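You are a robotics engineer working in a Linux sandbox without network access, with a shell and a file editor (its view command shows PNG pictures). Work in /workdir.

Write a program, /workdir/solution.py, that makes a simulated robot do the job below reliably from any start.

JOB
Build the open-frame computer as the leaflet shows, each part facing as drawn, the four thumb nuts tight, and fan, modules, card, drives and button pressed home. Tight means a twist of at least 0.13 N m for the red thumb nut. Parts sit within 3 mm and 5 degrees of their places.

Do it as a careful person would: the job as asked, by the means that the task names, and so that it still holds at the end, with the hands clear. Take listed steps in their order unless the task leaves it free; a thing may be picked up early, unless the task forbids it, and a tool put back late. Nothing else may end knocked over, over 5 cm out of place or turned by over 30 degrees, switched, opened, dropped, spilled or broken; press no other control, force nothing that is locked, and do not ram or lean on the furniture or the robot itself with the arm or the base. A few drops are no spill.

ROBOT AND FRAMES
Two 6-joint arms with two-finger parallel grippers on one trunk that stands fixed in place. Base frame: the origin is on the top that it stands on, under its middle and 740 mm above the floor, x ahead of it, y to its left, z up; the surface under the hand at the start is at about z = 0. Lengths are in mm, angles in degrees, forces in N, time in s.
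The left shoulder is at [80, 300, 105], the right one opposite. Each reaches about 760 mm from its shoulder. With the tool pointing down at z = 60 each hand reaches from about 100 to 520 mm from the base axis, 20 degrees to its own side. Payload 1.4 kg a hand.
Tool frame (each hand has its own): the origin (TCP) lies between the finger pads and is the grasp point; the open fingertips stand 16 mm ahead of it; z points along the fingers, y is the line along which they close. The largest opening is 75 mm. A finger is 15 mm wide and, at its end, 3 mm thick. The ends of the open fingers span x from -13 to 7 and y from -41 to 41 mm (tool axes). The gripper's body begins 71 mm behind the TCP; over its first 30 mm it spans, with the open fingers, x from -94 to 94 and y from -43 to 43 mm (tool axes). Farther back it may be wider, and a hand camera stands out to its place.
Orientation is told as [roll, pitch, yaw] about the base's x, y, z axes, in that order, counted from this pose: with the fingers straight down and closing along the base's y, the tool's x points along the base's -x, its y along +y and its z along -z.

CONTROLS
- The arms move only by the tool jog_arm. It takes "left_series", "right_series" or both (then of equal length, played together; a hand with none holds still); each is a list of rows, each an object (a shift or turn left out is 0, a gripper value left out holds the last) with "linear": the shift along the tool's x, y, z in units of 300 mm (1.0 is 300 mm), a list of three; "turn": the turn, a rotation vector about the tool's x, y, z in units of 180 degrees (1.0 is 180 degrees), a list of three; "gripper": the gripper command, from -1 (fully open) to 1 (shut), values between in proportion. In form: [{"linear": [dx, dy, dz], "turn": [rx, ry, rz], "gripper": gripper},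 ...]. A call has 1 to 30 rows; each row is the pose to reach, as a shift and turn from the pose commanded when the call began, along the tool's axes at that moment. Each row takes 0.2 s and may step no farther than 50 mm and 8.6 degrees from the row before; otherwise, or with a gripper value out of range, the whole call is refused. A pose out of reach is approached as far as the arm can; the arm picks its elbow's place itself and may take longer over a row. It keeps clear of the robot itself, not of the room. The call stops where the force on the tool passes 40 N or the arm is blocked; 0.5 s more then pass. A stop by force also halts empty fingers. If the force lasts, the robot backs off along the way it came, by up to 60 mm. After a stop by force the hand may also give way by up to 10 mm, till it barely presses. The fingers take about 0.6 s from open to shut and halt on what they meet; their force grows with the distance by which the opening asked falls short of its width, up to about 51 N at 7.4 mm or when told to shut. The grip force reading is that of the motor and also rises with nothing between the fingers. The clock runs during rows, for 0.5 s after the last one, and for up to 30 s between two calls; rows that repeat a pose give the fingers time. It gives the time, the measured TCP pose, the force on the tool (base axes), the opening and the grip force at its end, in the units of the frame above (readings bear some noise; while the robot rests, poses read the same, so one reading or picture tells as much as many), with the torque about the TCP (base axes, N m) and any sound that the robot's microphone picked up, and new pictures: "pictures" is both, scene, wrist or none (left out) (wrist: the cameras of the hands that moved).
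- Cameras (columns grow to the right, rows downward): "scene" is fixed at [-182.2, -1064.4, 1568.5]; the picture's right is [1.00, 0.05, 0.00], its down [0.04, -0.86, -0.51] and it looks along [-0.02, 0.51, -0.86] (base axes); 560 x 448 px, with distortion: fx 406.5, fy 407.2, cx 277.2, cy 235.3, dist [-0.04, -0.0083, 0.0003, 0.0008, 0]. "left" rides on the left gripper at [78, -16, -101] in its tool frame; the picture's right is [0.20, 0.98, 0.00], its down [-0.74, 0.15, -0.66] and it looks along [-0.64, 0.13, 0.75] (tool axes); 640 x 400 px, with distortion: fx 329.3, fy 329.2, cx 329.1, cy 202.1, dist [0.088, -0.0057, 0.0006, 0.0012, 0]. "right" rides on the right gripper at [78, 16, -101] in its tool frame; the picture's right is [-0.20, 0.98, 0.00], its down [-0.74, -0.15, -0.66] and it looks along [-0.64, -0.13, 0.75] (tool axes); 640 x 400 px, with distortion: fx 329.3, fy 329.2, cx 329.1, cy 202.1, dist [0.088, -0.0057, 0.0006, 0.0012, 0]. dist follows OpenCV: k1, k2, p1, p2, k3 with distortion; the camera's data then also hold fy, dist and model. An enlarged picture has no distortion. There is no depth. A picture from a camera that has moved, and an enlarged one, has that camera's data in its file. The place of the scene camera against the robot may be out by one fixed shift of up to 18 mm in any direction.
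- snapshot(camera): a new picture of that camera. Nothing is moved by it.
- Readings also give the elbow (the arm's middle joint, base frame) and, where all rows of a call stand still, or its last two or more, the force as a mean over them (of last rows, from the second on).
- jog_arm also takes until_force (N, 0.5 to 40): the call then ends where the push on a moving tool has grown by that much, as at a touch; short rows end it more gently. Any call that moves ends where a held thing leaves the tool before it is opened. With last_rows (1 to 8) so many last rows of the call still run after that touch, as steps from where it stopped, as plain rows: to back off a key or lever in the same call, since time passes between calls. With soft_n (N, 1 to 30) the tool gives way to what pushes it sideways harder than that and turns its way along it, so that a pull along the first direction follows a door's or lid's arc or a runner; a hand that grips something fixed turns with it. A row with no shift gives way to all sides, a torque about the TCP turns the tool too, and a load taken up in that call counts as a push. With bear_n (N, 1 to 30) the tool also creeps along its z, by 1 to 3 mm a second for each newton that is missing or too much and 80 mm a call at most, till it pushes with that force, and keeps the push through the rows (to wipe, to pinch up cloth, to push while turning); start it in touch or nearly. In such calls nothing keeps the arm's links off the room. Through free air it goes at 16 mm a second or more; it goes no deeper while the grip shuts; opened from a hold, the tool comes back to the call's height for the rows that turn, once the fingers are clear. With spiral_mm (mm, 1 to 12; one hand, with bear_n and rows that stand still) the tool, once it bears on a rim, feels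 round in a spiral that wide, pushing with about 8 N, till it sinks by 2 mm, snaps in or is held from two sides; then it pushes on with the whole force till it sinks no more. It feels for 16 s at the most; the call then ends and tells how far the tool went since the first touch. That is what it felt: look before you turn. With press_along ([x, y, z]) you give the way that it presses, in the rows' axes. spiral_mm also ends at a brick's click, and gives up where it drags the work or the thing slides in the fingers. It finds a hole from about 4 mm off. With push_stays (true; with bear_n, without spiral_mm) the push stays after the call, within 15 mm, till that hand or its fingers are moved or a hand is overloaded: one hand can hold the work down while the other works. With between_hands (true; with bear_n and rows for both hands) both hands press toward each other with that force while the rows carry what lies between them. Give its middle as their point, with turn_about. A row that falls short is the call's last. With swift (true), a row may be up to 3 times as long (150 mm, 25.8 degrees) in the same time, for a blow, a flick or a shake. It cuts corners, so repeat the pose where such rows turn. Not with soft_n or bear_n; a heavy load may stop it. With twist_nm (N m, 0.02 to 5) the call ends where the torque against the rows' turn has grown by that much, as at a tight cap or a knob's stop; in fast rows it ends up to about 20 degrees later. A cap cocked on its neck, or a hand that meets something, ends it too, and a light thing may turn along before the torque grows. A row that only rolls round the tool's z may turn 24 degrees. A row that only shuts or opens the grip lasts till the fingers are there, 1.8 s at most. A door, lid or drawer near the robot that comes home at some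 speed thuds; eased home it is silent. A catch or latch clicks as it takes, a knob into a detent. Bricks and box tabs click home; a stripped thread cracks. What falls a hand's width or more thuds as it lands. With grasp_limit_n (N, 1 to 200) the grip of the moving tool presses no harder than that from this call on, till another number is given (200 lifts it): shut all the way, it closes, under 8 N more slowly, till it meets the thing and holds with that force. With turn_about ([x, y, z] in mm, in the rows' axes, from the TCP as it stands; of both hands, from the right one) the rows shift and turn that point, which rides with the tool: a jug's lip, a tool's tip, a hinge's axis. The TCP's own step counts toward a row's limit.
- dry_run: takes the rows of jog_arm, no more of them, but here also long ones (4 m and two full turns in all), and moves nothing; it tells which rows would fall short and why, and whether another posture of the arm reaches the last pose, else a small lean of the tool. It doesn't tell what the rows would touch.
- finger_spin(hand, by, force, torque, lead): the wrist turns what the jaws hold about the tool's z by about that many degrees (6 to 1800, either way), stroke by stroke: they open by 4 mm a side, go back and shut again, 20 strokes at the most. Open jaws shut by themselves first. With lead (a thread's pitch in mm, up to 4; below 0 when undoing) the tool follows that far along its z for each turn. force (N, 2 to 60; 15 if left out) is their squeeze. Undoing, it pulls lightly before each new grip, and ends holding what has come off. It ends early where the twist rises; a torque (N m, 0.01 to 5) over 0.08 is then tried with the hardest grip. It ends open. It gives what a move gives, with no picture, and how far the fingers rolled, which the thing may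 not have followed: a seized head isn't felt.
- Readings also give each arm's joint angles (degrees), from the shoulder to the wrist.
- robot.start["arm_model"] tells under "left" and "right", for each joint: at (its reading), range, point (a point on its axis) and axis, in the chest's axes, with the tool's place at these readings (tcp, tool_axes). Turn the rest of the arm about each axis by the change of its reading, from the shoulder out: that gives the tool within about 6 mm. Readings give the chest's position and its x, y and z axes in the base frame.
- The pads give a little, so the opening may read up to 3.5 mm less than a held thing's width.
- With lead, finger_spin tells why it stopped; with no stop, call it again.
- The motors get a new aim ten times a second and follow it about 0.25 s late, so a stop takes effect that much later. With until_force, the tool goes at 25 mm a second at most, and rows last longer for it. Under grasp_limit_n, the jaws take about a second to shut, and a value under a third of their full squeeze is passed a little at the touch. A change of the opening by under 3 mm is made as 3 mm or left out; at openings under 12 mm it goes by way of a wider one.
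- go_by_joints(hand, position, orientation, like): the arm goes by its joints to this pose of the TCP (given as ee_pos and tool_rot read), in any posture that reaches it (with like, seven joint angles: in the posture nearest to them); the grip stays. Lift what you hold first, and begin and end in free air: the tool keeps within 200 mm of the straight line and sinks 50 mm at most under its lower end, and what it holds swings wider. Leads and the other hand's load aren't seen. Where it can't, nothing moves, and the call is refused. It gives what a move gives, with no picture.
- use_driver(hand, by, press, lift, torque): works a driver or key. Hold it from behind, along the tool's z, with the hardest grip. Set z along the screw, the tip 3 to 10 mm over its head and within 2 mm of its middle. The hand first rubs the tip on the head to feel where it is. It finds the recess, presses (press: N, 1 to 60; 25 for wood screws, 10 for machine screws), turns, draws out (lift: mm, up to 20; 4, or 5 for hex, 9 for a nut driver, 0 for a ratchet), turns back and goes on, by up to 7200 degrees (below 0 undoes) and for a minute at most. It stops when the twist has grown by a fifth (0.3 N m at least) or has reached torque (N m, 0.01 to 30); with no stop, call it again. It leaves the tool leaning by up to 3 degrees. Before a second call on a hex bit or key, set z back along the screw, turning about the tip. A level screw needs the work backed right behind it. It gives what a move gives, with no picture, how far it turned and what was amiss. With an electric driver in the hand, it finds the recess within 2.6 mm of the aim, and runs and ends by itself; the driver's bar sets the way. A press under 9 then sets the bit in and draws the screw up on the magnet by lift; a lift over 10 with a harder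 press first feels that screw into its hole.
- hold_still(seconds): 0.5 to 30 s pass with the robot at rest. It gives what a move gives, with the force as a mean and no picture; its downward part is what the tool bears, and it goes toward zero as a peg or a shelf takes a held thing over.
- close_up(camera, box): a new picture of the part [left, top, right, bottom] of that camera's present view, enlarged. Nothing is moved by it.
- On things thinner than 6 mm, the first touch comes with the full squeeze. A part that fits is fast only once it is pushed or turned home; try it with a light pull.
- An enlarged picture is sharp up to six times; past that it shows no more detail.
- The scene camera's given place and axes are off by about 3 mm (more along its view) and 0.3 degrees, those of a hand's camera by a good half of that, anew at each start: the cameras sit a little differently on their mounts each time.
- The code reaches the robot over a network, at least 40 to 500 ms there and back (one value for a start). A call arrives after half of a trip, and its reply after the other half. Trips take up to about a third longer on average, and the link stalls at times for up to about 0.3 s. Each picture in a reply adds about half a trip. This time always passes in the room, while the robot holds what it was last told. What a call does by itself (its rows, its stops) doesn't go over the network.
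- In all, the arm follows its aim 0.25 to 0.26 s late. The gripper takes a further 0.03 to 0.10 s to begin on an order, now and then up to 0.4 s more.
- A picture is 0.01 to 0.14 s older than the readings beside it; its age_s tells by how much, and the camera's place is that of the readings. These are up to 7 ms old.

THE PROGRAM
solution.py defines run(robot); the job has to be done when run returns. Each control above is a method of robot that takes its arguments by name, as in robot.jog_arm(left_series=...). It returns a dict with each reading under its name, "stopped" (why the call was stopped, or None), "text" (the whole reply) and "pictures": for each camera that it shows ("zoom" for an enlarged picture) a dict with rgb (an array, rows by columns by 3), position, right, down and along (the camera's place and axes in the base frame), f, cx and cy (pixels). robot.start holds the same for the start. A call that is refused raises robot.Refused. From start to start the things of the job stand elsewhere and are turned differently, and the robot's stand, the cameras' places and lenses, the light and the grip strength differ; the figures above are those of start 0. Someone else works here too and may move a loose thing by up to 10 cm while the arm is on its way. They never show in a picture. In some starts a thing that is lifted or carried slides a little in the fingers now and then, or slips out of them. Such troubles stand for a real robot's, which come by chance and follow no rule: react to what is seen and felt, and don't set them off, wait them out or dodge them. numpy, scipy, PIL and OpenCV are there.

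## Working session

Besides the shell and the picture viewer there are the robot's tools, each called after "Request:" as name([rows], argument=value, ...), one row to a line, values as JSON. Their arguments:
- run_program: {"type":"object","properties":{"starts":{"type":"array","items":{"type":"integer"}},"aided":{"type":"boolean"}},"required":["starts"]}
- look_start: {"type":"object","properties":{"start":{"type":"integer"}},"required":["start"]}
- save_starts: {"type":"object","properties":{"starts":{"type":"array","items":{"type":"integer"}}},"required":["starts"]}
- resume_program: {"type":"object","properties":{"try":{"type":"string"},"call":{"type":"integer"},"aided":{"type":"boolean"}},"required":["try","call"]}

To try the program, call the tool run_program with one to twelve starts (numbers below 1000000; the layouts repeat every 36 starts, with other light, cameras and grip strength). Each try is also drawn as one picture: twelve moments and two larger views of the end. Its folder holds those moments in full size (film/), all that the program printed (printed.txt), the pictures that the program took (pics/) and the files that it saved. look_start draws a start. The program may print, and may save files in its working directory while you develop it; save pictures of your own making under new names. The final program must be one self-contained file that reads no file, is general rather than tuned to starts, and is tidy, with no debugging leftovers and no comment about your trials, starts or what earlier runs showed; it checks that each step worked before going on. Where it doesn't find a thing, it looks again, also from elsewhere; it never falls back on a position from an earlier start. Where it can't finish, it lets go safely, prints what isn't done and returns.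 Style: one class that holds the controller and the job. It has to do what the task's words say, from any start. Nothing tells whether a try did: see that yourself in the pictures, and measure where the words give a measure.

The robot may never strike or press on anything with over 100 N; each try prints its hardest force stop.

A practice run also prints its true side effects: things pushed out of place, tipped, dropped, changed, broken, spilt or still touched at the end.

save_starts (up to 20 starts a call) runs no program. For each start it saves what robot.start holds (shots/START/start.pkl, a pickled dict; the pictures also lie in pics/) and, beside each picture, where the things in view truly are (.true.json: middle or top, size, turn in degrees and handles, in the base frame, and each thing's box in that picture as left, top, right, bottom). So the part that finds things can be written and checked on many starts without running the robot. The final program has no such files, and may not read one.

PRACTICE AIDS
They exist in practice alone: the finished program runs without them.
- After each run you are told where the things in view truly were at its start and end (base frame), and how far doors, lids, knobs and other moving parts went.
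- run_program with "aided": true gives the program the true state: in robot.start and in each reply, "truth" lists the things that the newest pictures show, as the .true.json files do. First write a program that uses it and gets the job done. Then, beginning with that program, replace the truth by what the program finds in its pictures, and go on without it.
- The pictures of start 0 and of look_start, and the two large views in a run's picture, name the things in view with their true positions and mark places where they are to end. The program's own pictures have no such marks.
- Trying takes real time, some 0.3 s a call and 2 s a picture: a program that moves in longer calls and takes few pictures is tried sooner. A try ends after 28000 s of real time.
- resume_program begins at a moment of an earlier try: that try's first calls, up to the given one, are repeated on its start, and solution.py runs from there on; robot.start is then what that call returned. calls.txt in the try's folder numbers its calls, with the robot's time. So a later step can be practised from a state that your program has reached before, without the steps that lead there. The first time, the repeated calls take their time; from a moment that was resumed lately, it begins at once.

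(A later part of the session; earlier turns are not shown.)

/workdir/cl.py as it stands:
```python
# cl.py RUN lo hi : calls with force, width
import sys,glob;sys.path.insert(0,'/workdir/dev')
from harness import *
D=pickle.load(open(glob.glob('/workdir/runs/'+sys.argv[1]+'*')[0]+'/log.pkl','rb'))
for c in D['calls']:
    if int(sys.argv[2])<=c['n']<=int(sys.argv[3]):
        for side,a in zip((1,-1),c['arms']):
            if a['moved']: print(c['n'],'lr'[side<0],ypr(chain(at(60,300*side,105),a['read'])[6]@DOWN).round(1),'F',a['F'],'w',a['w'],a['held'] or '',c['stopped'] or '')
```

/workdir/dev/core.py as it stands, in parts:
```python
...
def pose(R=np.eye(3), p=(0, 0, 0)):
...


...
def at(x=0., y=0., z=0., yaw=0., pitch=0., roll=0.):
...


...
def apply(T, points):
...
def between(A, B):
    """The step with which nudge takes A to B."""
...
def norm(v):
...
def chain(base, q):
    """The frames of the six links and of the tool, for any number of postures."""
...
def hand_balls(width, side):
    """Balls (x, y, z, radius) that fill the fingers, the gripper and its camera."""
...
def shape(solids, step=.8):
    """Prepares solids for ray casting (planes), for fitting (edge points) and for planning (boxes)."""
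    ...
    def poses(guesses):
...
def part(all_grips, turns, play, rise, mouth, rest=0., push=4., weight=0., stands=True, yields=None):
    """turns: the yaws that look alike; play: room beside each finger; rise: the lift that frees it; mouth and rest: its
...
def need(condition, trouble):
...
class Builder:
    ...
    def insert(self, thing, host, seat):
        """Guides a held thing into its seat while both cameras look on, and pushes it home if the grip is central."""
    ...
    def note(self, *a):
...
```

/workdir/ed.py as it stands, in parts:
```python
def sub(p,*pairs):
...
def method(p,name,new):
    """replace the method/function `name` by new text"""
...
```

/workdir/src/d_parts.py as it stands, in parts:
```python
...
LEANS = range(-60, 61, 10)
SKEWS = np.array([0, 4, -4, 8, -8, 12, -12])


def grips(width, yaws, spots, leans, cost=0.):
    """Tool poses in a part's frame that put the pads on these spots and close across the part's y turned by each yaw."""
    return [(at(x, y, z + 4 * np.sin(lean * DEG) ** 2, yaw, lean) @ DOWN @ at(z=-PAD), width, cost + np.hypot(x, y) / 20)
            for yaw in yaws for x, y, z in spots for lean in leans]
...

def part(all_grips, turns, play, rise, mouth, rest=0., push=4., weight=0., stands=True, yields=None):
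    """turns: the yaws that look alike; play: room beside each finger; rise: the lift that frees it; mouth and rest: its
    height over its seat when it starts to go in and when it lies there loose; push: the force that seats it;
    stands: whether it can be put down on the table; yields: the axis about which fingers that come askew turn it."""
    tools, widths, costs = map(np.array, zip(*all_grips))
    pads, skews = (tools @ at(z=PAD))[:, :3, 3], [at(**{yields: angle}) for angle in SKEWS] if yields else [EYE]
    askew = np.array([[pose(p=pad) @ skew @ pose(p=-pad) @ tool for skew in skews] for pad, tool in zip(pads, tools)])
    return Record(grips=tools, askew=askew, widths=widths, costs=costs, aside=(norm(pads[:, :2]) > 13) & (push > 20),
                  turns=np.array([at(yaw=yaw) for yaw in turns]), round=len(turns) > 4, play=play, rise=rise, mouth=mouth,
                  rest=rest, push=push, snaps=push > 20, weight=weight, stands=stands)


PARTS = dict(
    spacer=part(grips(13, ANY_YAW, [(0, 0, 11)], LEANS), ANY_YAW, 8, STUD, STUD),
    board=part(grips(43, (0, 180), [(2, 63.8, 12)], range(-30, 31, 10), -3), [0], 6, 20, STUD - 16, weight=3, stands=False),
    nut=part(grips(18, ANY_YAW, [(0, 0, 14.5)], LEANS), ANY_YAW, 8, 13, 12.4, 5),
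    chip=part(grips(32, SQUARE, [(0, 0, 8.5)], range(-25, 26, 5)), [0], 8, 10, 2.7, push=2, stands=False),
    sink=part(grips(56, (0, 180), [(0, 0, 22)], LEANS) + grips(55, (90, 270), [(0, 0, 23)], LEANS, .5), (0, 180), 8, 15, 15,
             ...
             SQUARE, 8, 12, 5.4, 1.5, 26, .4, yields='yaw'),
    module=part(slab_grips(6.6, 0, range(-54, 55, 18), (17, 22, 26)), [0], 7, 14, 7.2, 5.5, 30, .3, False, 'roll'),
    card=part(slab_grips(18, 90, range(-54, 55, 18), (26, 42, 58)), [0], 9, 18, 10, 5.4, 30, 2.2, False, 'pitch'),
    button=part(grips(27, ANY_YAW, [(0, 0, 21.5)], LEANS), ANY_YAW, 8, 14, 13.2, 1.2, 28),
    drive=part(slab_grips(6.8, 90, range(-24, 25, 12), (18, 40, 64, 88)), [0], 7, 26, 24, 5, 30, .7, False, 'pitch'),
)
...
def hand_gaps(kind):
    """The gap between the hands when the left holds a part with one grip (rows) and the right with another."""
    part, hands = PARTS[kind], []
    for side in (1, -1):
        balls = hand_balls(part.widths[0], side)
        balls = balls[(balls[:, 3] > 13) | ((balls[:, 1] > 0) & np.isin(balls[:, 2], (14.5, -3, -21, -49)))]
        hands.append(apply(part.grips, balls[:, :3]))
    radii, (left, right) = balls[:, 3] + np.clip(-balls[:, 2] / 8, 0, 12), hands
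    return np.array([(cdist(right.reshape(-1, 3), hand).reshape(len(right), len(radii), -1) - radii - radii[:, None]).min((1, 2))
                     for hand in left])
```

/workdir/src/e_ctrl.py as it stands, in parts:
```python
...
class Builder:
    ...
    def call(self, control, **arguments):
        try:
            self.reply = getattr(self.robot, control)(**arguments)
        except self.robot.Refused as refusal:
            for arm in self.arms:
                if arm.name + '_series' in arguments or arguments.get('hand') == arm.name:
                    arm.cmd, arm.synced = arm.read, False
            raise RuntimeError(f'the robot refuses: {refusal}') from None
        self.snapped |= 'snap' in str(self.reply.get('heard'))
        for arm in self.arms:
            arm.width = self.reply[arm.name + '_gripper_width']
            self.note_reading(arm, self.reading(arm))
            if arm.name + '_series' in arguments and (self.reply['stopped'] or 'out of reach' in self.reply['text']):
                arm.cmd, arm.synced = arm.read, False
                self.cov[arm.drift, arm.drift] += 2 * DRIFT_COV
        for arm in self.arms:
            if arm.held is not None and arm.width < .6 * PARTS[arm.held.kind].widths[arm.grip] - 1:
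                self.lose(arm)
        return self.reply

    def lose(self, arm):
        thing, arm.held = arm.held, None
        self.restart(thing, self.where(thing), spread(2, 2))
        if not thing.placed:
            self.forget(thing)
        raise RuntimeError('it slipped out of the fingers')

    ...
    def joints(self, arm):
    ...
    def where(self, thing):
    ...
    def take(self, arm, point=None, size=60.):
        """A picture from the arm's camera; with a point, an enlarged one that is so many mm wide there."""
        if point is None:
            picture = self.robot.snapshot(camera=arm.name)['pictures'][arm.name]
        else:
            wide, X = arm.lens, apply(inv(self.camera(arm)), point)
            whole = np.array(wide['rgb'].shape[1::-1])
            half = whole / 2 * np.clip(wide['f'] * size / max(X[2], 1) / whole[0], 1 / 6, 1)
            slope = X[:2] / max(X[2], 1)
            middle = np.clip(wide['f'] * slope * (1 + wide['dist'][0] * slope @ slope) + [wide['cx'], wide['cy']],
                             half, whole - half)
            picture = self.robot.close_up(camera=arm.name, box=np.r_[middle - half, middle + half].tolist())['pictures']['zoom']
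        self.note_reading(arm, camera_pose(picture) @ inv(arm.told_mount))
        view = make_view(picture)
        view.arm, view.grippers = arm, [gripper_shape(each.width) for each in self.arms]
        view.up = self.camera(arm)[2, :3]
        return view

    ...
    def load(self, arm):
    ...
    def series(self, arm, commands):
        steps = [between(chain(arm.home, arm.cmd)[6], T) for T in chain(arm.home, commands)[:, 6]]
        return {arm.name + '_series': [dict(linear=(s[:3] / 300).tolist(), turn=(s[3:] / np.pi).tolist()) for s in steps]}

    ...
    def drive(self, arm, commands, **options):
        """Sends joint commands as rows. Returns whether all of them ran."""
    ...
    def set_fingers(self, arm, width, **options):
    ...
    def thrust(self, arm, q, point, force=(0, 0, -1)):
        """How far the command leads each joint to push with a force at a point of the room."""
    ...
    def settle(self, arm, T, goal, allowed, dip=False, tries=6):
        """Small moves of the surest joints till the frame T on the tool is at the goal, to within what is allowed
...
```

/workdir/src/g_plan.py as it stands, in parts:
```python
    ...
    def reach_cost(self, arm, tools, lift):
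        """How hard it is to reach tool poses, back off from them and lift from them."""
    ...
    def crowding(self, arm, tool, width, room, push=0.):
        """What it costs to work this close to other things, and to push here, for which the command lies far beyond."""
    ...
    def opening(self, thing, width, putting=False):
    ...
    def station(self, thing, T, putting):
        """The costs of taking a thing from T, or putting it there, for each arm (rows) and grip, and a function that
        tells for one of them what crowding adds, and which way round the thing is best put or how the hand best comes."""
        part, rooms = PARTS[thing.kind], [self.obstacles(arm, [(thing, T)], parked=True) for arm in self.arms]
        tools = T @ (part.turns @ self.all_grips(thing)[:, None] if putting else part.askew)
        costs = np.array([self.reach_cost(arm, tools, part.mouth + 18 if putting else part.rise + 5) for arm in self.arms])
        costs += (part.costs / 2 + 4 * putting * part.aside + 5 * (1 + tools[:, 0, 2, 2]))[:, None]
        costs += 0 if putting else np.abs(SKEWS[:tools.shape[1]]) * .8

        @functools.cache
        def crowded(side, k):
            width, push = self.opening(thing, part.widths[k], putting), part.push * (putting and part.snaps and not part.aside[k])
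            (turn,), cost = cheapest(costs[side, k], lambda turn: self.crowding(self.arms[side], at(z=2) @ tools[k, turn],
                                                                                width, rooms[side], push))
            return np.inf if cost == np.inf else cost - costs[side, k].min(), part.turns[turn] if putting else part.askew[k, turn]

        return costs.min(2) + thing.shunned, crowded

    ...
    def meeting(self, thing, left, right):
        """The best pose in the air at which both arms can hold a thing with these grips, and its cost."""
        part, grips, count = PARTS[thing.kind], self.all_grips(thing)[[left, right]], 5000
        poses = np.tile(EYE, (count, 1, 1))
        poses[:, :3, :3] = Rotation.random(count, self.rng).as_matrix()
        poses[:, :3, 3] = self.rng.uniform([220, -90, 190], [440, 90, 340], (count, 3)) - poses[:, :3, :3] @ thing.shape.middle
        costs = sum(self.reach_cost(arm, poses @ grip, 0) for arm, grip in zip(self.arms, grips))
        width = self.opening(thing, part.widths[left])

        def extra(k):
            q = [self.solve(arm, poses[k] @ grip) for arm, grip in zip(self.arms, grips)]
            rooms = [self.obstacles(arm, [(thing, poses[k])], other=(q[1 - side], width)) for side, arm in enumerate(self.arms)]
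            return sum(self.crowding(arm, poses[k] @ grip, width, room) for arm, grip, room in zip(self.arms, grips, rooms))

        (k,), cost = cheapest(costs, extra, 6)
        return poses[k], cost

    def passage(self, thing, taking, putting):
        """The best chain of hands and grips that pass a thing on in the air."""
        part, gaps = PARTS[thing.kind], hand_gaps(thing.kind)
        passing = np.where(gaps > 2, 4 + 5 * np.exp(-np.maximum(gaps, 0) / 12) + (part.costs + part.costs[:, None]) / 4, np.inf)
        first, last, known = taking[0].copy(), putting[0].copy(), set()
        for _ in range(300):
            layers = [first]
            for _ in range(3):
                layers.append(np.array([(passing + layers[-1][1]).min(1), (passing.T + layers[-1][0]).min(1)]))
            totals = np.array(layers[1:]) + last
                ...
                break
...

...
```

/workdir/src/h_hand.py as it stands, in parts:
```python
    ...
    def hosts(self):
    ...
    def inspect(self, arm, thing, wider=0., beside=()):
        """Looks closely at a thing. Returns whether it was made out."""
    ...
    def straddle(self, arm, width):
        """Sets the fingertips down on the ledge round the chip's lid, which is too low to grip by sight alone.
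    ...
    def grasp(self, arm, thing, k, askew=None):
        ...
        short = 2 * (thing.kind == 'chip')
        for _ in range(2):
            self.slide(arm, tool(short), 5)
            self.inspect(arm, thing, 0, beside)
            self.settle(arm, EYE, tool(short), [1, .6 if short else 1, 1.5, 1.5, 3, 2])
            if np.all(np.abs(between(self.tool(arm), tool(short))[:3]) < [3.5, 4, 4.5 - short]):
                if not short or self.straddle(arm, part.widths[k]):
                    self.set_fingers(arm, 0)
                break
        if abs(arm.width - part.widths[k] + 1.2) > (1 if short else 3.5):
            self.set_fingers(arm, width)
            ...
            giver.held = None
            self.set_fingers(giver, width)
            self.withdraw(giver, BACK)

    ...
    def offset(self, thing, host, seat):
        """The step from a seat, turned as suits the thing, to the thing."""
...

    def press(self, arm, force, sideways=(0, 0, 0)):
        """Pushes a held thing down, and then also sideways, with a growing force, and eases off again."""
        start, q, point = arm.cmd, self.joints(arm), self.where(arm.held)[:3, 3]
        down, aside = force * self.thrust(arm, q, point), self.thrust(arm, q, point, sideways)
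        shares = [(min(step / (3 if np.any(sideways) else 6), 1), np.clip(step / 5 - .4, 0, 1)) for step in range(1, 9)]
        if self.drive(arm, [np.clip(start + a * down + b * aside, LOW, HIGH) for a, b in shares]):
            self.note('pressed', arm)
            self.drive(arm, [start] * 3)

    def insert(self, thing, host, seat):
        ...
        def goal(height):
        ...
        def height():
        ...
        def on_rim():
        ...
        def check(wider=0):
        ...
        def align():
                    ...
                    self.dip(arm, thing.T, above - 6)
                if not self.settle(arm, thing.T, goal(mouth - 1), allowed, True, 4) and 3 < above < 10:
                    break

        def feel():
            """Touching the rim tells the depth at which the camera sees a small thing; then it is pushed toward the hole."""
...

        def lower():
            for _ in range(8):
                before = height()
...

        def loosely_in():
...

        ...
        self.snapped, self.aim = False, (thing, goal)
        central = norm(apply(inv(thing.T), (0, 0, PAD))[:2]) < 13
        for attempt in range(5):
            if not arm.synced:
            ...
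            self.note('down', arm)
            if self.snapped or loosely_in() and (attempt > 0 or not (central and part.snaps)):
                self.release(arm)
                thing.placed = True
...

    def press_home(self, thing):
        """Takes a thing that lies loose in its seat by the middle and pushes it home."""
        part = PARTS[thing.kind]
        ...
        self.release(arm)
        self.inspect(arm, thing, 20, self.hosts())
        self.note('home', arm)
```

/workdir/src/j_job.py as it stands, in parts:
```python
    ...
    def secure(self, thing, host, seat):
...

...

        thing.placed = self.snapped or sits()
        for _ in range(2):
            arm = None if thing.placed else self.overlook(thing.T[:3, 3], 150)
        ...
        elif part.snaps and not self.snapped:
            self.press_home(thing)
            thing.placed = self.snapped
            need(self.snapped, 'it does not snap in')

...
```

```bash
cd /workdir && python cl.py 042_start66 1672 1730 | cut -c1-200; grep -n "" runs/042_start66/calls.txt | sed -n '1700,1712p' | cut -c1-200; ls runs/042_start66 | head -40 | tr '\n' ' '
```

```text
1672 l [225.2 260.2 140.8   0.4  -7.7  -1.5] F [0.5, 0.1, -0.9] w 6.2 drive 
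1673 l [225.2 260.  140.8   0.3  -7.8  -1.5] F [0.6, -0.2, -0.5] w 6.2 drive 
1674 l [227.3 259.4 128.9   0.3  -2.8  -0.5] F [-1.1, -0.5, 0.2] w 6.2 drive 
1677 l [218.5 260.1 127.2   0.5  -8.1  -1.2] F [0.7, 1.1, 12.6] w 6.2 drive 
1678 l [236.  261.2 108.1   0.6 -10.5  -0.1] F [4.8, 0.8, 19.6] w 6.2 drive 
1679 l [234.3 259.9 112.3   0.9 -10.8  -0.6] F [1.7, 1.0, -2.9] w 6.2 drive 
1680 l [232.2 261.1 107.8   0.7  -9.3  -0.1] F [5.7, 0.0, 28.2] w 6.2 drive 
1681 l [234.7 260.  111.9   0.8 -10.8  -0.6] F [0.8, -0.2, -2.7] w 6.2 drive 
1688 l [222.6 260.6 134.1  -1.5 -28.    0.1] F [-0.9, 1.5, -1.2] w 6.2 drive 
1691 l [224.1 259.5 134.6  -0.3 -28.3  -0.5] F [0.3, 0.1, -1.2] w 6.2 drive 
1692 l [224.4 258.1 134.9  -0.3 -28.9   0.3] F [0.5, -0.5, -1.7] w 6.2 drive 
1693 l [224.9 260.7 135.   -0.4 -28.9   0.7] F [0.7, -0.1, -1.1] w 6.2 drive 
1694 l [224.4 259.7 134.9  -0.1 -28.7   0.1] F [0.6, -0.8, -0.2] w 6.2 drive 
1697 l [226.6 258.1 119.6  -1.2 -22.8   2.3] F [-0.5, -1.0, -0.9] w 6.2 drive 
1700 l [221.7 260.6 111.2  -0.5 -27.6  -0.2] F [-1.4, -2.6, 4.8] w 6.2 drive 
1701 l [221.9 260.9 109.1  -0.2 -27.2  -0.2] F [-1.2, -0.3, 7.8] w 6.2 drive 
1702 l [221.6 260.7 110.   -0.3 -27.7  -0.3] F [-1.6, 0.0, 6.9] w 6.2 drive 
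1703 l [220.4 262.5 106.1  -0.2 -27.3   0.1] F [-0.9, -1.2, 15.6] w 6.2 drive 
1706 l [203.1 266.   85.6  -0.6 -21.7   1. ] F [0.5, -3.4, 1.8] w 14.3  
1707 l [179.5 265.6 115.3  -0.8 -18.3   1.6] F [0.3, 1.0, -2.7] w 14.3  
1712 r [ 260.3 -466.4  243.9  -40.   -28.3    2.6] F [1.8, -0.7, 2.7] w 0.0  
1713 r [ 243.9 -475.2  245.8  -47.1  -28.2    2.5] F [-0.4, -0.1, -0.1] w 0.0  
1716 l [212.7 262.8 152.9   0.3  -7.5  -1.8] F [0.8, -0.9, -0.8] w 13.9  
1717 l [212.7 262.8 152.9   0.3  -7.5  -1.8] F [-0.8, -0.5, -0.4] w 13.9  
1720 l [215.6 262.  133.1  -0.1  -7.9  -2. ] F [-0.2, 0.5, 0.4] w 13.9  
1722 l [220.  261.  111.8   0.5  -7.4  -2.1] F [1.0, -0.3, -0.2] w 13.9  
1724 l [219.9 260.8 111.8   0.4  -7.4  -2.1] F [2.8, -0.2, 0.0] w 6.2  
1725 l [220.5 260.7 111.6   0.5  -6.8  -2. ] F [-1.7, 0.1, 1.9] w 6.2 drive 
1726 l [219.7 261.8 107.2   0.4  -5.5  -1.3] F [1.4, -0.4, 30.0] w 6.2 drive 
1727 l [220.9 260.8 111.    0.4  -6.6  -1.9] F [-1.2, 0.3, 2.0] w 6.2 drive 
1728 l [221.  260.8 110.4   0.5  -6.3  -1.8] F [-0.1, -0.9, 0.2] w 14.3  
1729 l [215.5 260.4 151.    0.8  -6.9  -2. ] F [0.4, 0.4, 0.0] w 14.3  
1700:1700 2722.0 s jog_arm
1701:1701 2723.1 s jog_arm
1702:1702 2724.1 s jog_arm
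1703:1703 2725.3 s jog_arm
1704:1704 2725.5 s close_up
1705:1705 2726.0 s close_up
1706:1706 2727.3 s jog_arm
1707:1707 2729.1 s jog_arm
1708:1708 2729.3 s close_up
1709:1709 2729.8 s close_up
1710:1710 2731.1 s go_by_joints
1711:1711 2731.3 s dry_run
1712:1712 2737.9 s jog_arm
calls.txt ck_1096.pkl ck_1192.pkl ck_1251.pkl ck_1304.pkl ck_1367.pkl ck_1432.pkl ck_146.pkl ck_1570.pkl ck_189.pkl ck_2089.pkl ck_238.pkl ck_304.pkl ck_352.pkl ck_413.pkl ck_578.pkl ck_722.pkl ck_773.pkl ck_819.pkl ck_961.pkl film film.png log.pkl log.txt pics printed.txt solution.py v 
```

```bash
cd /workdir && sed -n '22,36p' runs/038_start51/log.txt | cut -c1-200; python cl.py 038_start51 440 483 | cut -c1-160 | tail -22; python cl.py 036_start40 306 314 | cut -c1-160; grep -c . runs/0[34]*/printed.txt | head -0; grep -il "slip\|slid" runs/*/printed.txt runs/*/calls.txt | head
```

```text
[433 1000s 1252r]   down spacer [-0.84  0.12  0.25  0.04  0.21  0.09] F [-0.4, -2.8, 4.6] w 11.5 v144
[437 1005s 1256r]   released spacer [-0.89  0.09  0.18  0.19  0.39  0.1 ] F [-0.8, -0.1, -1.0] w 20.4 v146
[437 1005s 1256r] DONE spacer est [-0.89  0.09  0.18  0.19  0.39  0.1 ] true [array([  1.88,   5.22,  -0.2 , 167.84])] False
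[437 1005s 1256r] CHECKPOINT spacer
[437 1005s 1271r] WAY spacer [ 65.  14. -59.] 12.1 [('left', 100, [0, 0, 12, 105, 30, 0])] 
spacer: the fingers missed it
[461 1065s 1305r] WAY spacer [ 65.  14. -59.] 12.3 [('right', 197, [0, 0, 13, -135, -40, 0])] 
  KEY 474 right hand out of reach, approached as far as the arm can row 4 (row 4: the arm would meet the robot's body; short by 7.0 mm and 0.0 degrees)
  # 474 right hand out of reach, approached as far as the arm can: row 4 (row 4: the arm would meet the robot's body; short by 7.0 mm and 0.0 degrees)
  KEY 476 right hand out of reach, approached as far as the arm can row 1 (row 1: the arm would meet the robot's body; short by 14.0 mm and 2.0 degrees)
  # 476 right hand out of reach, approached as far as the arm can: row 1 (row 1: the arm would meet the robot's body; short by 14.0 mm and 2.0 degrees)
  STOP 481 jog_arm stopped in row 11 (right hand): the held thing left the tool; the commanded pose is now the measured one
  KEY 481 heard thud
spacer: it slipped out of the fingers
  KEY 531 left hand out of reach, approached as far as the arm can row 26 (row 26: the arm would meet the robot's body; short by 6.0 mm and 2.0 degrees)
453 l [82.5 16.1 24.6 45.3 23.3 -1.3] F [-2.5, 5.2, 10.3] w 29.0  
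454 l [83.4 14.2 27.2 45.5 24.9 -3.2] F [-0.6, 2.9, 11.7] w 29.3  
455 l [83.2 14.6 27.9 45.9 25.2 -1.6] F [-2.7, 6.0, 13.8] w 28.8  
456 l [82.1 15.4 25.5 45.6 23.8 -1. ] F [-1.2, 4.2, 10.3] w 29.0  
457 l [83.  12.2 26.8 45.  24.3 -1.9] F [0.1, 3.6, 6.2] w 0.0  
458 l [75.5 19.6 28.2 46.1 24.5  1.2] F [-3.9, 5.7, 11.6] w 28.6  
459 l [89.6 31.4 63.2 46.4 24.2  1.4] F [0.7, 0.0, -0.7] w 29.0  
460 l [89.7 31.4 63.2 46.4 24.2  1.4] F [-0.6, 0.5, 0.3] w 33.1  
461 l [97.5 38.  85.  46.2 24.1  1.2] F [-0.6, 0.2, -0.6] w 33.1  
463 l [226.  473.5 245.9  44.  -26.8   1.5] F [-0.6, 0.6, 0.1] w 33.1  
464 l [225.8 473.7 245.9  44.1 -26.8   1.4] F [0.1, -0.8, -0.5] w 0.0  
466 r [262.5 -69.9 102.7 115.6 -29.6   3.3] F [0.0, -0.2, 2.4] w 0.0  
467 r [100.9  17.4  53.5 170.7 -39.9  -4.7] F [-0.2, -0.7, -1.4] w 0.0  
468 r [100.9  17.8  53.6 170.8 -39.9  -4.8] F [1.1, 0.8, -0.1] w 29.0  
471 r [ 87.2  12.2  39.1 170.6 -40.5  -4.2] F [0.3, 0.3, 0.4] w 29.0  
473 r [ 86.9  12.   39.  170.9 -40.5  -4.3] F [-1.3, -1.6, -0.5] w 29.0  
474 r [ 78.3  14.2  31.5 170.7 -40.5  -4.2] F [0.4, -0.2, 1.8] w 29.0  
476 r [ 78.2  14.2  31.3 170.6 -40.5  -4.2] F [1.3, -0.2, 1.9] w 29.0  
477 r [ 77.9  14.   31.3 170.6 -40.6  -4.1] F [1.0, -1.0, 1.6] w 10.8  
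478 r [ 76.9   9.5  57.1 169.5 -40.8  -2.5] F [0.9, -0.3, -0.2] w 10.8 spacer 
482 r [164.7 123.9 225.2 177.4 -36.  -47.2] F [0.6, 0.1, -0.9] w 0.0  
483 r [177.8 104.7 226.4 175.4 -36.3 -45.1] F [-1.1, 1.1, -1.6] w 0.0  
307 l [325.7 457.4  45.   87.   -1.7  -1.3] F [-0.9, -1.2, -1.0] w 54.6  
308 l [325.8 457.5  45.1  87.   -1.7  -1.4] F [-0.3, 0.3, -0.4] w 42.8  
309 l [324.3 455.8  67.7  87.   -1.4  -1. ] F [-1.0, -0.8, -4.4] w 42.8 board 
313 l [374.6 375.1 148.3  87.1  -4.3 -17.7] F [0.8, 0.5, -0.7] w 0.0  
314 l [366.9 373.3 167.   87.2  -3.9 -16.8] F [0.3, -0.3, -1.4] w 0.0  
```

```bash
cd /workdir && cat > /tmp/lag.py <<'E'
import sys,glob,re;sys.path.insert(0,'/workdir/dev')
from harness import *
rows=[]
for f in sorted(glob.glob('runs/04[0-2]*/log.pkl')):
    D=pickle.load(open(f,'rb'));txt=open(f[:-3]+'txt').read();snaps={int(n) for n in re.findall(r'KEY (\d+) heard snap',txt)}
    prev=None
    for c in D['calls']:
        for i,(side,a) in enumerate(zip((1,-1),c['arms'])):
            if a['moved'] and a['held'] in('module','card','drive','fan','button') and (a['F'][2]>14 or c['stopped'] or c['n'] in snaps):
                T=chain(at(60,300*side,105),np.array([a['read'],a['cmd']]))[:,6];r=norm(T[0,:2,3]-[60,300*side])
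                rows.append((r,f[5:16],c['n'],a['held'],round(norm(T[0,:3,3]-T[1,:3,3])),a['F'][2],c['n'] in snaps,(c['stopped'] or '')[:60]))
for r in sorted(rows)[-45:]: print(round(r[0]),*r[1:])
print(len(rows),sum(r[6] for r in rows))
E
python /tmp/lag.py
```

```text
338 042_start70 1473 button 57 24.2 True 
338 041_start61 2650 drive 59 27.5 True 
345 042_start67 1248 fan 88 29.1 True 
346 042_start67 1246 fan 76 23.0 False 
351 041_start61 3617 drive 56 21.3 True 
351 042_start71 1545 drive 0 2.4 True stopped in row 8 (left hand): the arm was blocked; the comma
353 041_start60 1639 drive 96 22.9 True 
363 042_start66 1360 card 69 21.8 True 
373 041_start63 1343 card 72 21.8 True 
379 041_start60 1691 drive 131 22.2 True 
379 041_start65 1585 drive 111 30.4 True 
380 041_start60 1580 button 76 27.6 False 
380 041_start60 1557 button 77 28.2 False 
381 041_start60 1555 button 65 25.1 False 
381 041_start60 1578 button 65 25.7 False 
382 042_start70 1527 drive 108 30.2 True 
382 041_start65 1529 button 65 21.8 True 
405 041_start65 1635 drive 135 29.3 True 
409 042_start70 1578 drive 99 21.7 True 
427 042_start67 1469 button 85 27.9 False 
427 042_start67 1502 button 87 28.2 False 
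428 042_start67 1500 button 72 23.6 False 
428 042_start67 1467 button 73 24.0 False 
431 042_start68 1289 fan 81 24.3 False 
431 042_start68 1269 fan 80 24.4 False 
431 042_start68 1291 fan 94 27.8 False 
431 042_start68 1271 fan 93 27.8 False 
437 040_start57 1731 drive 115 30.0 True 
457 041_start63 1283 module 112 29.0 True 
457 042_start68 1418 module 0 31.5 False 
458 042_start67 1581 drive 102 22.2 True 
464 041_start63 1251 module 114 28.8 True 
468 040_start57 1782 drive 138 29.9 True 
470 042_start68 1386 module 120 30.3 False 
474 042_start68 1388 module 0 5.8 False stopped in row 8 (left hand): the arm was blocked; the comma
474 042_start68 2242 drive 127 29.1 True 
475 042_start68 1366 module 0 3.5 False stopped in row 8 (left hand): the arm was blocked; the comma
487 042_start68 1567 module 138 28.4 True 
493 042_start67 1648 drive 0 4.1 True stopped in row 8 (left hand): the arm was blocked; the comma
496 041_start63 1203 fan 113 24.4 True 
501 042_start68 2345 drive 130 21.4 True 
522 042_start67 1417 card 135 21.1 True 
533 041_start62 1292 module 0 2.4 True stopped in row 8 (left hand): the arm was blocked; the comma
537 041_start62 1250 module 0 3.7 True stopped in row 8 (left hand): the arm was blocked; the comma
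538 040_start57 1574 card 133 22.5 True 
148 77
```

```bash
cd /workdir && grep -v "every row" runs/042_start67/log.txt | awk '/WAY button/{f=1} /DONE button/{print; f=0} f' | cut -c1-170; grep -v "every row" runs/042_start68/log.txt | awk '/WAY fan/{f=1} /DONE fan/{print; f=0} f' | cut -c1-170;  grep -v "every row" runs/041_start60/log.txt | awk '/WAY button/{f=1} /DONE button/{print; f=0} f' | cut -c1-170
```

```text
[1424 2347s 1678r] WAY button [457.  57. 126.] 1.7 [('left', 174, [0, 0, 22, -165, -10, 0])] 
[1462 2409s 1707r]   settled button [-1.13 -0.54 17.18  0.83  0.56 -6.15] F [-0.9, 0.4, -0.8] w 25.0 v399
[1465 2412s 1710r]   dipped button [ 0.41  0.51  6.57  1.79 -0.57 -6.14] F [-2.2, 1.7, 0.5] w 25.0 v401
[1467 2417s 1714r]   pressed button [-1.02  3.54  0.59 -0.08  0.54 -0.22] F [0.4, -1.8, 24.0] w 25.0 v401
[1469 2421s 1717r]   pressed button [-0.81  4.37 -2.61  0.12  0.49 -0.28] F [0.5, -0.2, 27.9] w 25.0 v401
[1472 2423s 1721r]   down button [ 0.23 -0.09  1.49 -0.61  0.6   0.1 ] F [1.0, -0.9, 1.4] w 25.0 v403
[1495 2447s 1740r]   settled button [-0.33 -0.62 16.35 -0.34  0.29 -4.14] F [0.9, -0.8, -1.7] w 25.0 v415
[1498 2449s 1743r]   dipped button [ 0.51  0.19  5.69  0.81 -0.74 -4.24] F [1.1, 0.2, 0.4] w 25.0 v417
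[1500 2454s 1747r]   pressed button [ 0.02  2.92  0.31 -0.24  0.55 -0.12] F [1.0, -2.5, 23.6] w 25.0 v417
[1502 2457s 1749r]   pressed button [-1.18  3.89 -0.12 -0.39  0.6  -0.24] F [2.1, -2.3, 28.2] w 25.0 v417
[1505 2459s 1752r]   down button [ 0.17  0.26  1.44 -0.63  0.51  0.2 ] F [0.2, -2.4, 2.3] w 25.0 v419
[1509 2464s 1755r]   released button [ 0.29  0.43  1.31  0.11 -0.3   0.19] F [-1.0, 2.4, -1.9] w 34.0 v421
[1526 2509s 1795r]   regrip button [  0.37  -0.8    1.26  -0.13  -0.37 165.01] F [2.1, 1.1, 0.4] w 25.5 v425
  KEY 1528 heard snap
[1528 2512s 1798r]   pressed button [ -3.32  -0.73  -3.85   2.04  -0.52 164.8 ] F [-0.3, 0.1, 30.3] w 25.5 v425
[1532 2517s 1801r]   home button [  0.41   0.05  -0.31   0.35  -0.59 165.03] F [0.4, 0.7, 0.9] w 34.5 v426
[1532 2517s 1801r] DONE button est [-0.38 -0.15 -0.31 -0.37 -0.29  0.03] true [array([-3.34,  8.52, -0.77, 71.04])] True
[1239 2447s 1552r] WAY fan [ 438.  312. -121.] 1.8 [('left', 63, [0, 0, 10, 90, -15, 0])] 
[1266 2499s 1578r]   settled fan [-0.13  0.42 12.41  0.22 -0.23  0.07] F [0.6, -0.2, 0.4] w 55.1 v320
[1268 2503s 1582r]   dipped fan [-0.13 -0.23  1.15 -1.05 -0.98  0.11] F [-1.7, 3.9, 1.2] w 55.1 v321
[1269 2507s 1585r]   pressed fan [ 2.34 -1.1  -3.93 -2.16 -1.36 -0.28] F [-1.3, 3.7, 24.4] w 55.1 v321
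[1271 2512s 1588r]   pressed fan [ 2.28 -0.79 -4.27 -2.15 -1.39 -0.3 ] F [-2.0, 2.9, 27.8] w 55.1 v321
[1273 2514s 1592r]   down fan [-0.17  0.19  1.1  -1.37 -1.06  0.09] F [-0.4, 1.3, 5.7] w 55.1 v322
[1286 2537s 1611r]   settled fan [ 0.26  0.13 13.87  0.58 -0.13  0.11] F [-0.6, 0.6, -1.4] w 55.1 v328
[1288 2539s 1614r]   dipped fan [-0.06  0.16  1.   -0.85 -0.99  0.17] F [-2.0, 3.1, 1.6] w 55.1 v329
[1289 2543s 1616r]   pressed fan [ 2.13 -1.26 -4.58 -1.82 -1.3  -0.13] F [-1.1, 2.1, 24.3] w 55.1 v329
[1291 2547s 1619r]   pressed fan [ 2.1  -1.12 -5.16 -1.92 -1.44 -0.16] F [-1.6, 4.6, 27.8] w 55.1 v329
[1293 2549s 1623r]   down fan [-0.21  0.26  0.98 -1.07 -1.02  0.16] F [0.2, 2.4, 6.9] w 55.1 v330
[1296 2556s 1627r]   released fan [-0.45 -0.16  0.8   0.24 -0.24  0.32] F [1.3, -1.1, 0.1] w 63.0 v331
[1315 2596s 1643r]   regrip fan [-1.53 -0.06  0.69  0.07 -0.29  0.4 ] F [0.6, 1.1, 1.0] w 55.1 v335
  KEY 1317 heard snap
[1317 2600s 1645r]   pressed fan [-0.1   2.43 -4.25  1.51 -0.94  0.4 ] F [0.5, -1.2, 27.2] w 55.1 v335
[1321 2606s 1650r]   home fan [-0.48 -0.01 -0.44  0.12 -0.33 -0.11] F [-0.8, 0.2, -0.5] w 63.0 v336
[1321 2606s 1650r] DONE fan est [-0.48 -0.01 -0.44  0.12 -0.33 -0.11] true [array([  4.47,  -0.51,  -0.7 , -90.02])] True
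[1503 2857s 2064r] WAY button [ 439. -304.   48.] 1.2 [('right', 239, [0, 0, 22, -90, -10, 0])] 
  KEY 1509 right hand would fall short row 15 (row 15: joint 6 at its end (1 is at the shoulder); short by 15.0 mm and 209.0 degrees; another posture of the arm reaches t
  # 1509 right hand would fall short: row 15 (row 15: joint 6 at its end (1 is at the shoulder); short by 15.0 mm and 209.0 degrees; another posture of the arm reaches th
[1550 2939s 2106r]   settled button [-0.8  -0.96 19.07 -0.8  -0.27  3.35] F [-0.4, 0.5, -0.8] w 25.1 v424
[1553 2943s 2111r]   dipped button [-0.06  0.06  6.68  0.68 -1.07  3.33] F [-0.5, -1.2, -0.1] w 25.1 v426
[1555 2949s 2115r]   pressed button [ 2.96  0.13 -1.86 -0.44  0.25  0.42] F [1.7, 2.3, 25.1] w 25.1 v426
[1557 2953s 2120r]   pressed button [ 2.93  0.59 -3.41 -0.1   0.25  0.33] F [2.6, 3.1, 28.2] w 25.1 v426
[1560 2955s 2125r]   down button [-0.34 -0.14  0.29 -0.78  0.49  0.06] F [2.0, 2.2, 0.2] w 25.1 v428
[1573 2969s 2140r]   settled button [-0.38 -0.79 17.94 -0.5  -0.05  4.9 ] F [-0.1, 1.2, -0.2] w 25.1 v438
[1576 2973s 2144r]   dipped button [ 0.17  0.2   6.56  0.86 -0.76  4.89] F [-0.2, -1.8, 0.3] w 25.1 v440
[1578 2979s 2148r]   pressed button [ 1.6   0.75 -1.68 -0.12  0.35  0.24] F [2.0, 1.4, 25.7] w 25.1 v440
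[1580 2983s 2152r]   pressed button [ 1.83  1.48 -4.27  0.21  0.11  0.17] F [1.6, 2.1, 27.6] w 25.1 v440
[1583 2985s 2157r]   down button [-0.42  0.01  0.18 -0.49  0.48 -0.04] F [1.1, 1.7, 0.4] w 25.1 v442
  KEY 1584 heard snap
[1587 2990s 2160r]   released button [-0.09  0.14 -0.13 -0.08 -0.52 -0.05] F [-1.3, -1.7, -1.5] w 34.2 v444
[1587 2990s 2160r] DONE button est [-0.09  0.14 -0.13 -0.08 -0.52 -0.05] true [array([  3.78,  10.14,  -0.85, -19.68])] True
```

```bash
cd /workdir && cat ed.py && cp -r src /tmp/src_042
python - <<'E'
from ed import *
sub('src/e_ctrl.py',
("""        self.snapped |= 'snap' in str(self.reply.get('heard'))
""","""        self.listen(self.reply)
"""),
("""    def lose(self, arm):""","""    def listen(self, reply):
        \"\"\"Notes the sounds with which a push fit goes home and comes out again.\"\"\"
        heard = str(reply.get('heard'))
        self.snapped = (self.snapped or 'snap' in heard) and 'pop' not in heard
        return reply

    def lose(self, arm):"""),
("self.robot.snapshot(camera=arm.name)['pictures']","self.listen(self.robot.snapshot(camera=arm.name))['pictures']"),
("""            picture = self.robot.close_up(camera=arm.name, box=np.r_[middle - half, middle + half].tolist())['pictures']['zoom']
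""","""            corners = np.r_[middle - half, middle + half].tolist()
            picture = self.listen(self.robot.close_up(camera=arm.name, box=corners))['pictures']['zoom']
"""),
("""        steps = [between(chain(arm.home, arm.cmd)[6], T) for T in chain(arm.home, commands)[:, 6]]
""","""        \"\"\"The rows for joint commands; a turn runs on past half a circle.\"\"\"
        steps = [between(chain(arm.home, arm.cmd)[6], T) for T in chain(arm.home, commands)[:, 6]]
        for before, step in zip(steps, steps[1:]):
            if norm(step[3:] - before[3:]) > np.pi:
                step[3:] *= 1 - 2 * np.pi / norm(step[3:])
"""))
method('src/h_hand.py','press','''    def press(self, arm, force, sideways=(0, 0, 0)):
        """Pushes a held thing down, and then also sideways, with a growing force, and eases off again."""
        start, q, point = arm.cmd, self.joints(arm), self.where(arm.held)[:3, 3]
        down, aside = force * self.thrust(arm, q, point), self.thrust(arm, q, point, sideways)
        shares = [(min(step / (3 if np.any(sideways) else 6), 1), np.clip(step / 5 - .4, 0, 1)) for step in range(1, 13)]
        self.drive(arm, [np.clip(start + a * down + b * aside, LOW, HIGH) for a, b in shares] + [start] * 3)
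''')
sub('src/h_hand.py',
("""                if not self.settle(arm, thing.T, goal(mouth - 1), allowed, True, 4) and 3 < above < 10:
""","""                if not self.settle(arm, thing.T, goal(mouth - 1) @ pose(p=bias), allowed, True, 4) and 3 < above < 10:
"""),
("""        def lower():
            for _ in range(8):""","""        def stuck():
            return on_rim() or part.snaps and height() > part.rest + 6

        def lower():
            for _ in range(8 * (not on_rim())):"""),
("""        central = norm(apply(inv(thing.T), (0, 0, PAD))[:2]) < 13
""","""        central, bias = norm(apply(inv(thing.T), (0, 0, PAD))[:2]) < 13, np.zeros(3)
"""),
("""            for _ in range(2):
                if on_rim():
                    feel()
                    check()
                    self.note('felt', arm)
            if on_rim():
                continue
            lower()
""","""            missed = between(goal(height()), self.where(thing))[:3]
            lower()
            for _ in range(2):
                if stuck():
                    feel()
                    check()
                    self.note('felt', arm)
                    lower()
            if stuck():
                bias = np.clip(bias - np.clip(.3 * missed, -.6, .6), -1.5, 1.5)
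                continue
"""),
("""            if self.snapped or loosely_in() and (attempt > 0 or not (central and part.snaps)):
""","""            if self.snapped and not on_rim() or loosely_in() and (attempt > 0 or not (central and part.snaps)):
"""))
sub('src/j_job.py',
("""            thing.placed = self.snapped
            need(self.snapped, 'it does not snap in')""","""            thing.placed = self.snapped or self.offset(thing, host, seat)[2] < part.rest - 4.4
            need(thing.placed, 'it does not snap in')"""))
E
grep -n "def feel" -A9 src/h_hand.py
```

```text
def sub(p,*pairs):
    p='/workdir/'+p;s=open(p).read()
    for a,b in pairs:
        assert s.count(a)==1,(p,a,s.count(a));s=s.replace(a,b)
    open(p,'w').write(s)
def method(p,name,new):
    """replace the method/function `name` by new text"""
    import re
    p='/workdir/'+p;s=open(p).read();m=re.search(r'^( *)def '+name+r'\(',s,re.M);ind=m.group(1)
    e=re.search(r'^ {0,%d}\S'%len(ind),s[s.index('\n',m.start())+1:],re.M);end=len(s) if e is None else s.index('\n',m.start())+1+e.start()
    tail=s[m.start():end];gap=tail[len(tail.rstrip('\n')):]
    open(p,'w').write(s[:m.start()]+(new.strip('\n')+gap if new else '')+s[end:])
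181:        def feel():
182-            """Touching the rim tells the depth at which the camera sees a small thing; then it is pushed toward the hole."""
183-            if part.round and self.reply[arm.name + '_force'][2] > 3:
184-                sight = self.where(thing)[:3, 3] - self.camera(arm)[:3, 3]
185-                shift = sight / max(-sight[2], norm(sight) / 2) * np.clip(height() - mouth - .3, 0, 2.5)
186-                thing.T = thing.T @ pose(p=shift @ self.where(thing)[:3, :3])
187-            way = (goal(height()) - self.where(thing))[:3, 3] + self.rng.normal(0, [.2, .2, 0])
188-            self.press(arm, 3.5, 2.2 * way / norm(way))
189-
190-        def stuck():
```

```bash
cd /workdir && python - <<'E'
from ed import *
sub('src/j_job.py',
("""            self.press_home(thing)
            thing.placed = self.snapped or self.offset(thing, host, seat)[2] < part.rest - 4.4
""","""            plainly_home = self.press_home(thing) and part.rest > 4 and norm(self.offset(thing, host, seat)[:3]) < 1
            thing.placed = self.snapped or plainly_home
"""))
sub('src/h_hand.py',
('''by the middle and pushes it home."""''','''by the middle and pushes it home. Returns whether it is made out."""'''),
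("""        self.inspect(arm, thing, 20, self.hosts())
        self.note('home', arm)
""","""        return self.inspect(arm, thing, 20, self.hosts())
"""),
("""            self.set_fingers(giver, width)
""","""            self.set_fingers(giver, self.opening(thing, part.widths[giver.grip]))
"""),
("""                if not short or self.straddle(arm, part.widths[k]):
""","""                if part.rescue[k] and not part.round:
                    self.dip(arm, DOWN, 3)
                if not short or self.straddle(arm, part.widths[k]):
"""))
# ---- parts
sub('src/d_parts.py',
("""def part(all_grips, turns, play, rise, mouth, rest=0., push=4., weight=0., stands=True, yields=None):
""","""def rescue_grips(kind, width, along, height):
    \"\"\"Grips with the fingertips across a part that has fallen over.\"\"\"
    return [(inv(lie) @ T, width, 0) for lie in LYING[kind]
            for T, _, _ in grips(width, (0, 180), [(u, 0, height) for u in along], range(-50, 51, 20))]


def part(usual, turns, play, rise, mouth, rest=0., push=4., weight=0., stands=True, yields=None, rescue=()):
"""),
("    tools, widths, costs = map(np.array, zip(*all_grips))\n","    tools, widths, costs = map(np.array, zip(*usual, *rescue))\n"),
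("rest=rest, push=push, snaps=push > 20, weight=weight, stands=stands)","rest=rest, push=push, snaps=push > 20, weight=weight, stands=stands,\n                  rescue=np.arange(len(tools)) >= len(usual))"),
("ANY_YAW, 8, STUD, STUD),","ANY_YAW, 8, STUD, STUD,\n                rescue=rescue_grips('spacer', 13, [0], 8)),"),
("ANY_YAW, 8, 13, 12.4, 5),","ANY_YAW, 8, 13, 12.4, 5,\n             rescue=rescue_grips('nut', 18, [0], 10)),"),
(".3, False, 'roll'),",".3, False, 'roll',\n                rescue_grips('module', 33.7, (-25, 0, 25), 7.5)),"),
("2.2, False, 'pitch'),","2.2, False, 'pitch',\n              rescue_grips('card', 70.5, (-10, 10), 9)),"),
("ANY_YAW, 8, 14, 13.2, 1.2, 28),","ANY_YAW, 8, 14, 13.2, 1.2, 28,\n                rescue=rescue_grips('button', 27, [0], 14)),"),
(".7, False, 'pitch'),",".7, False, 'pitch',\n               rescue_grips('drive', 70, (-12, 0, 12), 7.5)),"),
("""    for side in (1, -1):
        balls = hand_balls(part.widths[0], side)
        balls = balls[(balls[:, 3] > 13) | ((balls[:, 1] > 0) & np.isin(balls[:, 2], (14.5, -3, -21, -49)))]
        hands.append(apply(part.grips, balls[:, :3]))
    radii, (left, right) = balls[:, 3] + np.clip(-balls[:, 2] / 8, 0, 12), hands
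""","""    balls = hand_balls(0, 1)
    telling = (balls[:, 3] > 13) | np.isin(balls[:, 2], (14.5, -3, -21, -49))
    left, right = (np.array([apply(T, hand_balls(width, side)[telling, :3]) for T, width in zip(part.grips, part.widths)])
                   for side in (1, -1))
    radii = balls[telling, 3] + np.clip(-balls[telling, 2] / 8, 0, 12)
"""),
("    part, hands = PARTS[kind], []\n","    part = PARTS[kind]\n"),
("""SKEWS = np.array([0, 4, -4, 8, -8, 12, -12])
""","""SKEWS = np.array([0, 4, -4, 8, -8, 12, -12])
LYING = dict(spacer=[at(-8, 0, 6.5, pitch=90)], nut=[at(-13, 0, 8.8, pitch=90)], button=[at(-17, 0, 13.5, pitch=90)],
             module=[at(0, 17.15 * side, 3.3, roll=90 * side) for side in (1, -1)],
             card=[at(0, -35.25 * side, 8.9, 90, 90 * side) for side in (1, -1)],
             drive=[at(-50 * side, 0, 3.4, pitch=90 * side) for side in (1, -1)])
"""))
sub('src/g_plan.py',
("""        costs += 0 if putting else np.abs(SKEWS[:tools.shape[1]]) * .8
""","""        costs += 10 * part.rescue[:, None] if putting else np.abs(SKEWS[:tools.shape[1]]) * .8 + 60 * unfit[:, None]
"""),
("""        costs = np.array([self.reach_cost(arm, tools, part.mouth""","""        unfit = part.rescue != (T[2, 2] < .7)
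        costs = np.array([self.reach_cost(arm, tools, part.mouth"""),
("""        width = self.opening(thing, part.widths[left])
""","""        widths = self.opening(thing, part.widths[[left, right]])
"""),
("""other=(q[1 - side], width)) for side, arm in enumerate(self.arms)]
            return sum(self.crowding(arm, poses[k] @ grip, width, room) for arm, grip, room in zip(self.arms, grips, rooms))""",
"""other=(q[1 - side], widths[1 - side]))
                     for side, arm in enumerate(self.arms)]
            return sum(map(self.crowding, self.arms, poses[k] @ grips, widths, rooms))"""),
("""        passing = np.where(gaps > 2, 4 + 5 * np.exp(-np.maximum(gaps, 0) / 12) + (part.costs + part.costs[:, None]) / 4, np.inf)
""","""        own = part.costs / 4 + 10 * part.rescue
        passing = np.where(gaps > 2, 4 + 5 * np.exp(-np.maximum(gaps, 0) / 12) + own + own[:, None], np.inf)
"""))
E
git -C /workdir status 2>/dev/null | head -1; diff /tmp/src_042/d_parts.py src/d_parts.py | tail -20
```

```text
>     card=part(slab_grips(18, 90, range(-54, 55, 18), (26, 42, 58)), [0], 9, 18, 10, 5.4, 30, 2.2, False, 'pitch',
>               rescue_grips('card', 70.5, (-10, 10), 9)),
>     button=part(grips(27, ANY_YAW, [(0, 0, 21.5)], LEANS), ANY_YAW, 8, 14, 13.2, 1.2, 28,
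>                 rescue=rescue_grips('button', 27, [0], 14)),
>     drive=part(slab_grips(6.8, 90, range(-24, 25, 12), (18, 40, 64, 88)), [0], 7, 26, 24, 5, 30, .7, False, 'pitch',
>                rescue_grips('drive', 70, (-12, 0, 12), 7.5)),
99,104c116,121
<     part, hands = PARTS[kind], []
<     for side in (1, -1):
<         balls = hand_balls(part.widths[0], side)
<         balls = balls[(balls[:, 3] > 13) | ((balls[:, 1] > 0) & np.isin(balls[:, 2], (14.5, -3, -21, -49)))]
<         hands.append(apply(part.grips, balls[:, :3]))
<     radii, (left, right) = balls[:, 3] + np.clip(-balls[:, 2] / 8, 0, 12), hands
---
>     part = PARTS[kind]
>     balls = hand_balls(0, 1)
>     telling = (balls[:, 3] > 13) | np.isin(balls[:, 2], (14.5, -3, -21, -49))
>     left, right = (np.array([apply(T, hand_balls(width, side)[telling, :3]) for T, width in zip(part.grips, part.widths)])
>                    for side in (1, -1))
>     radii = balls[telling, 3] + np.clip(-balls[telling, 2] / 8, 0, 12)
```

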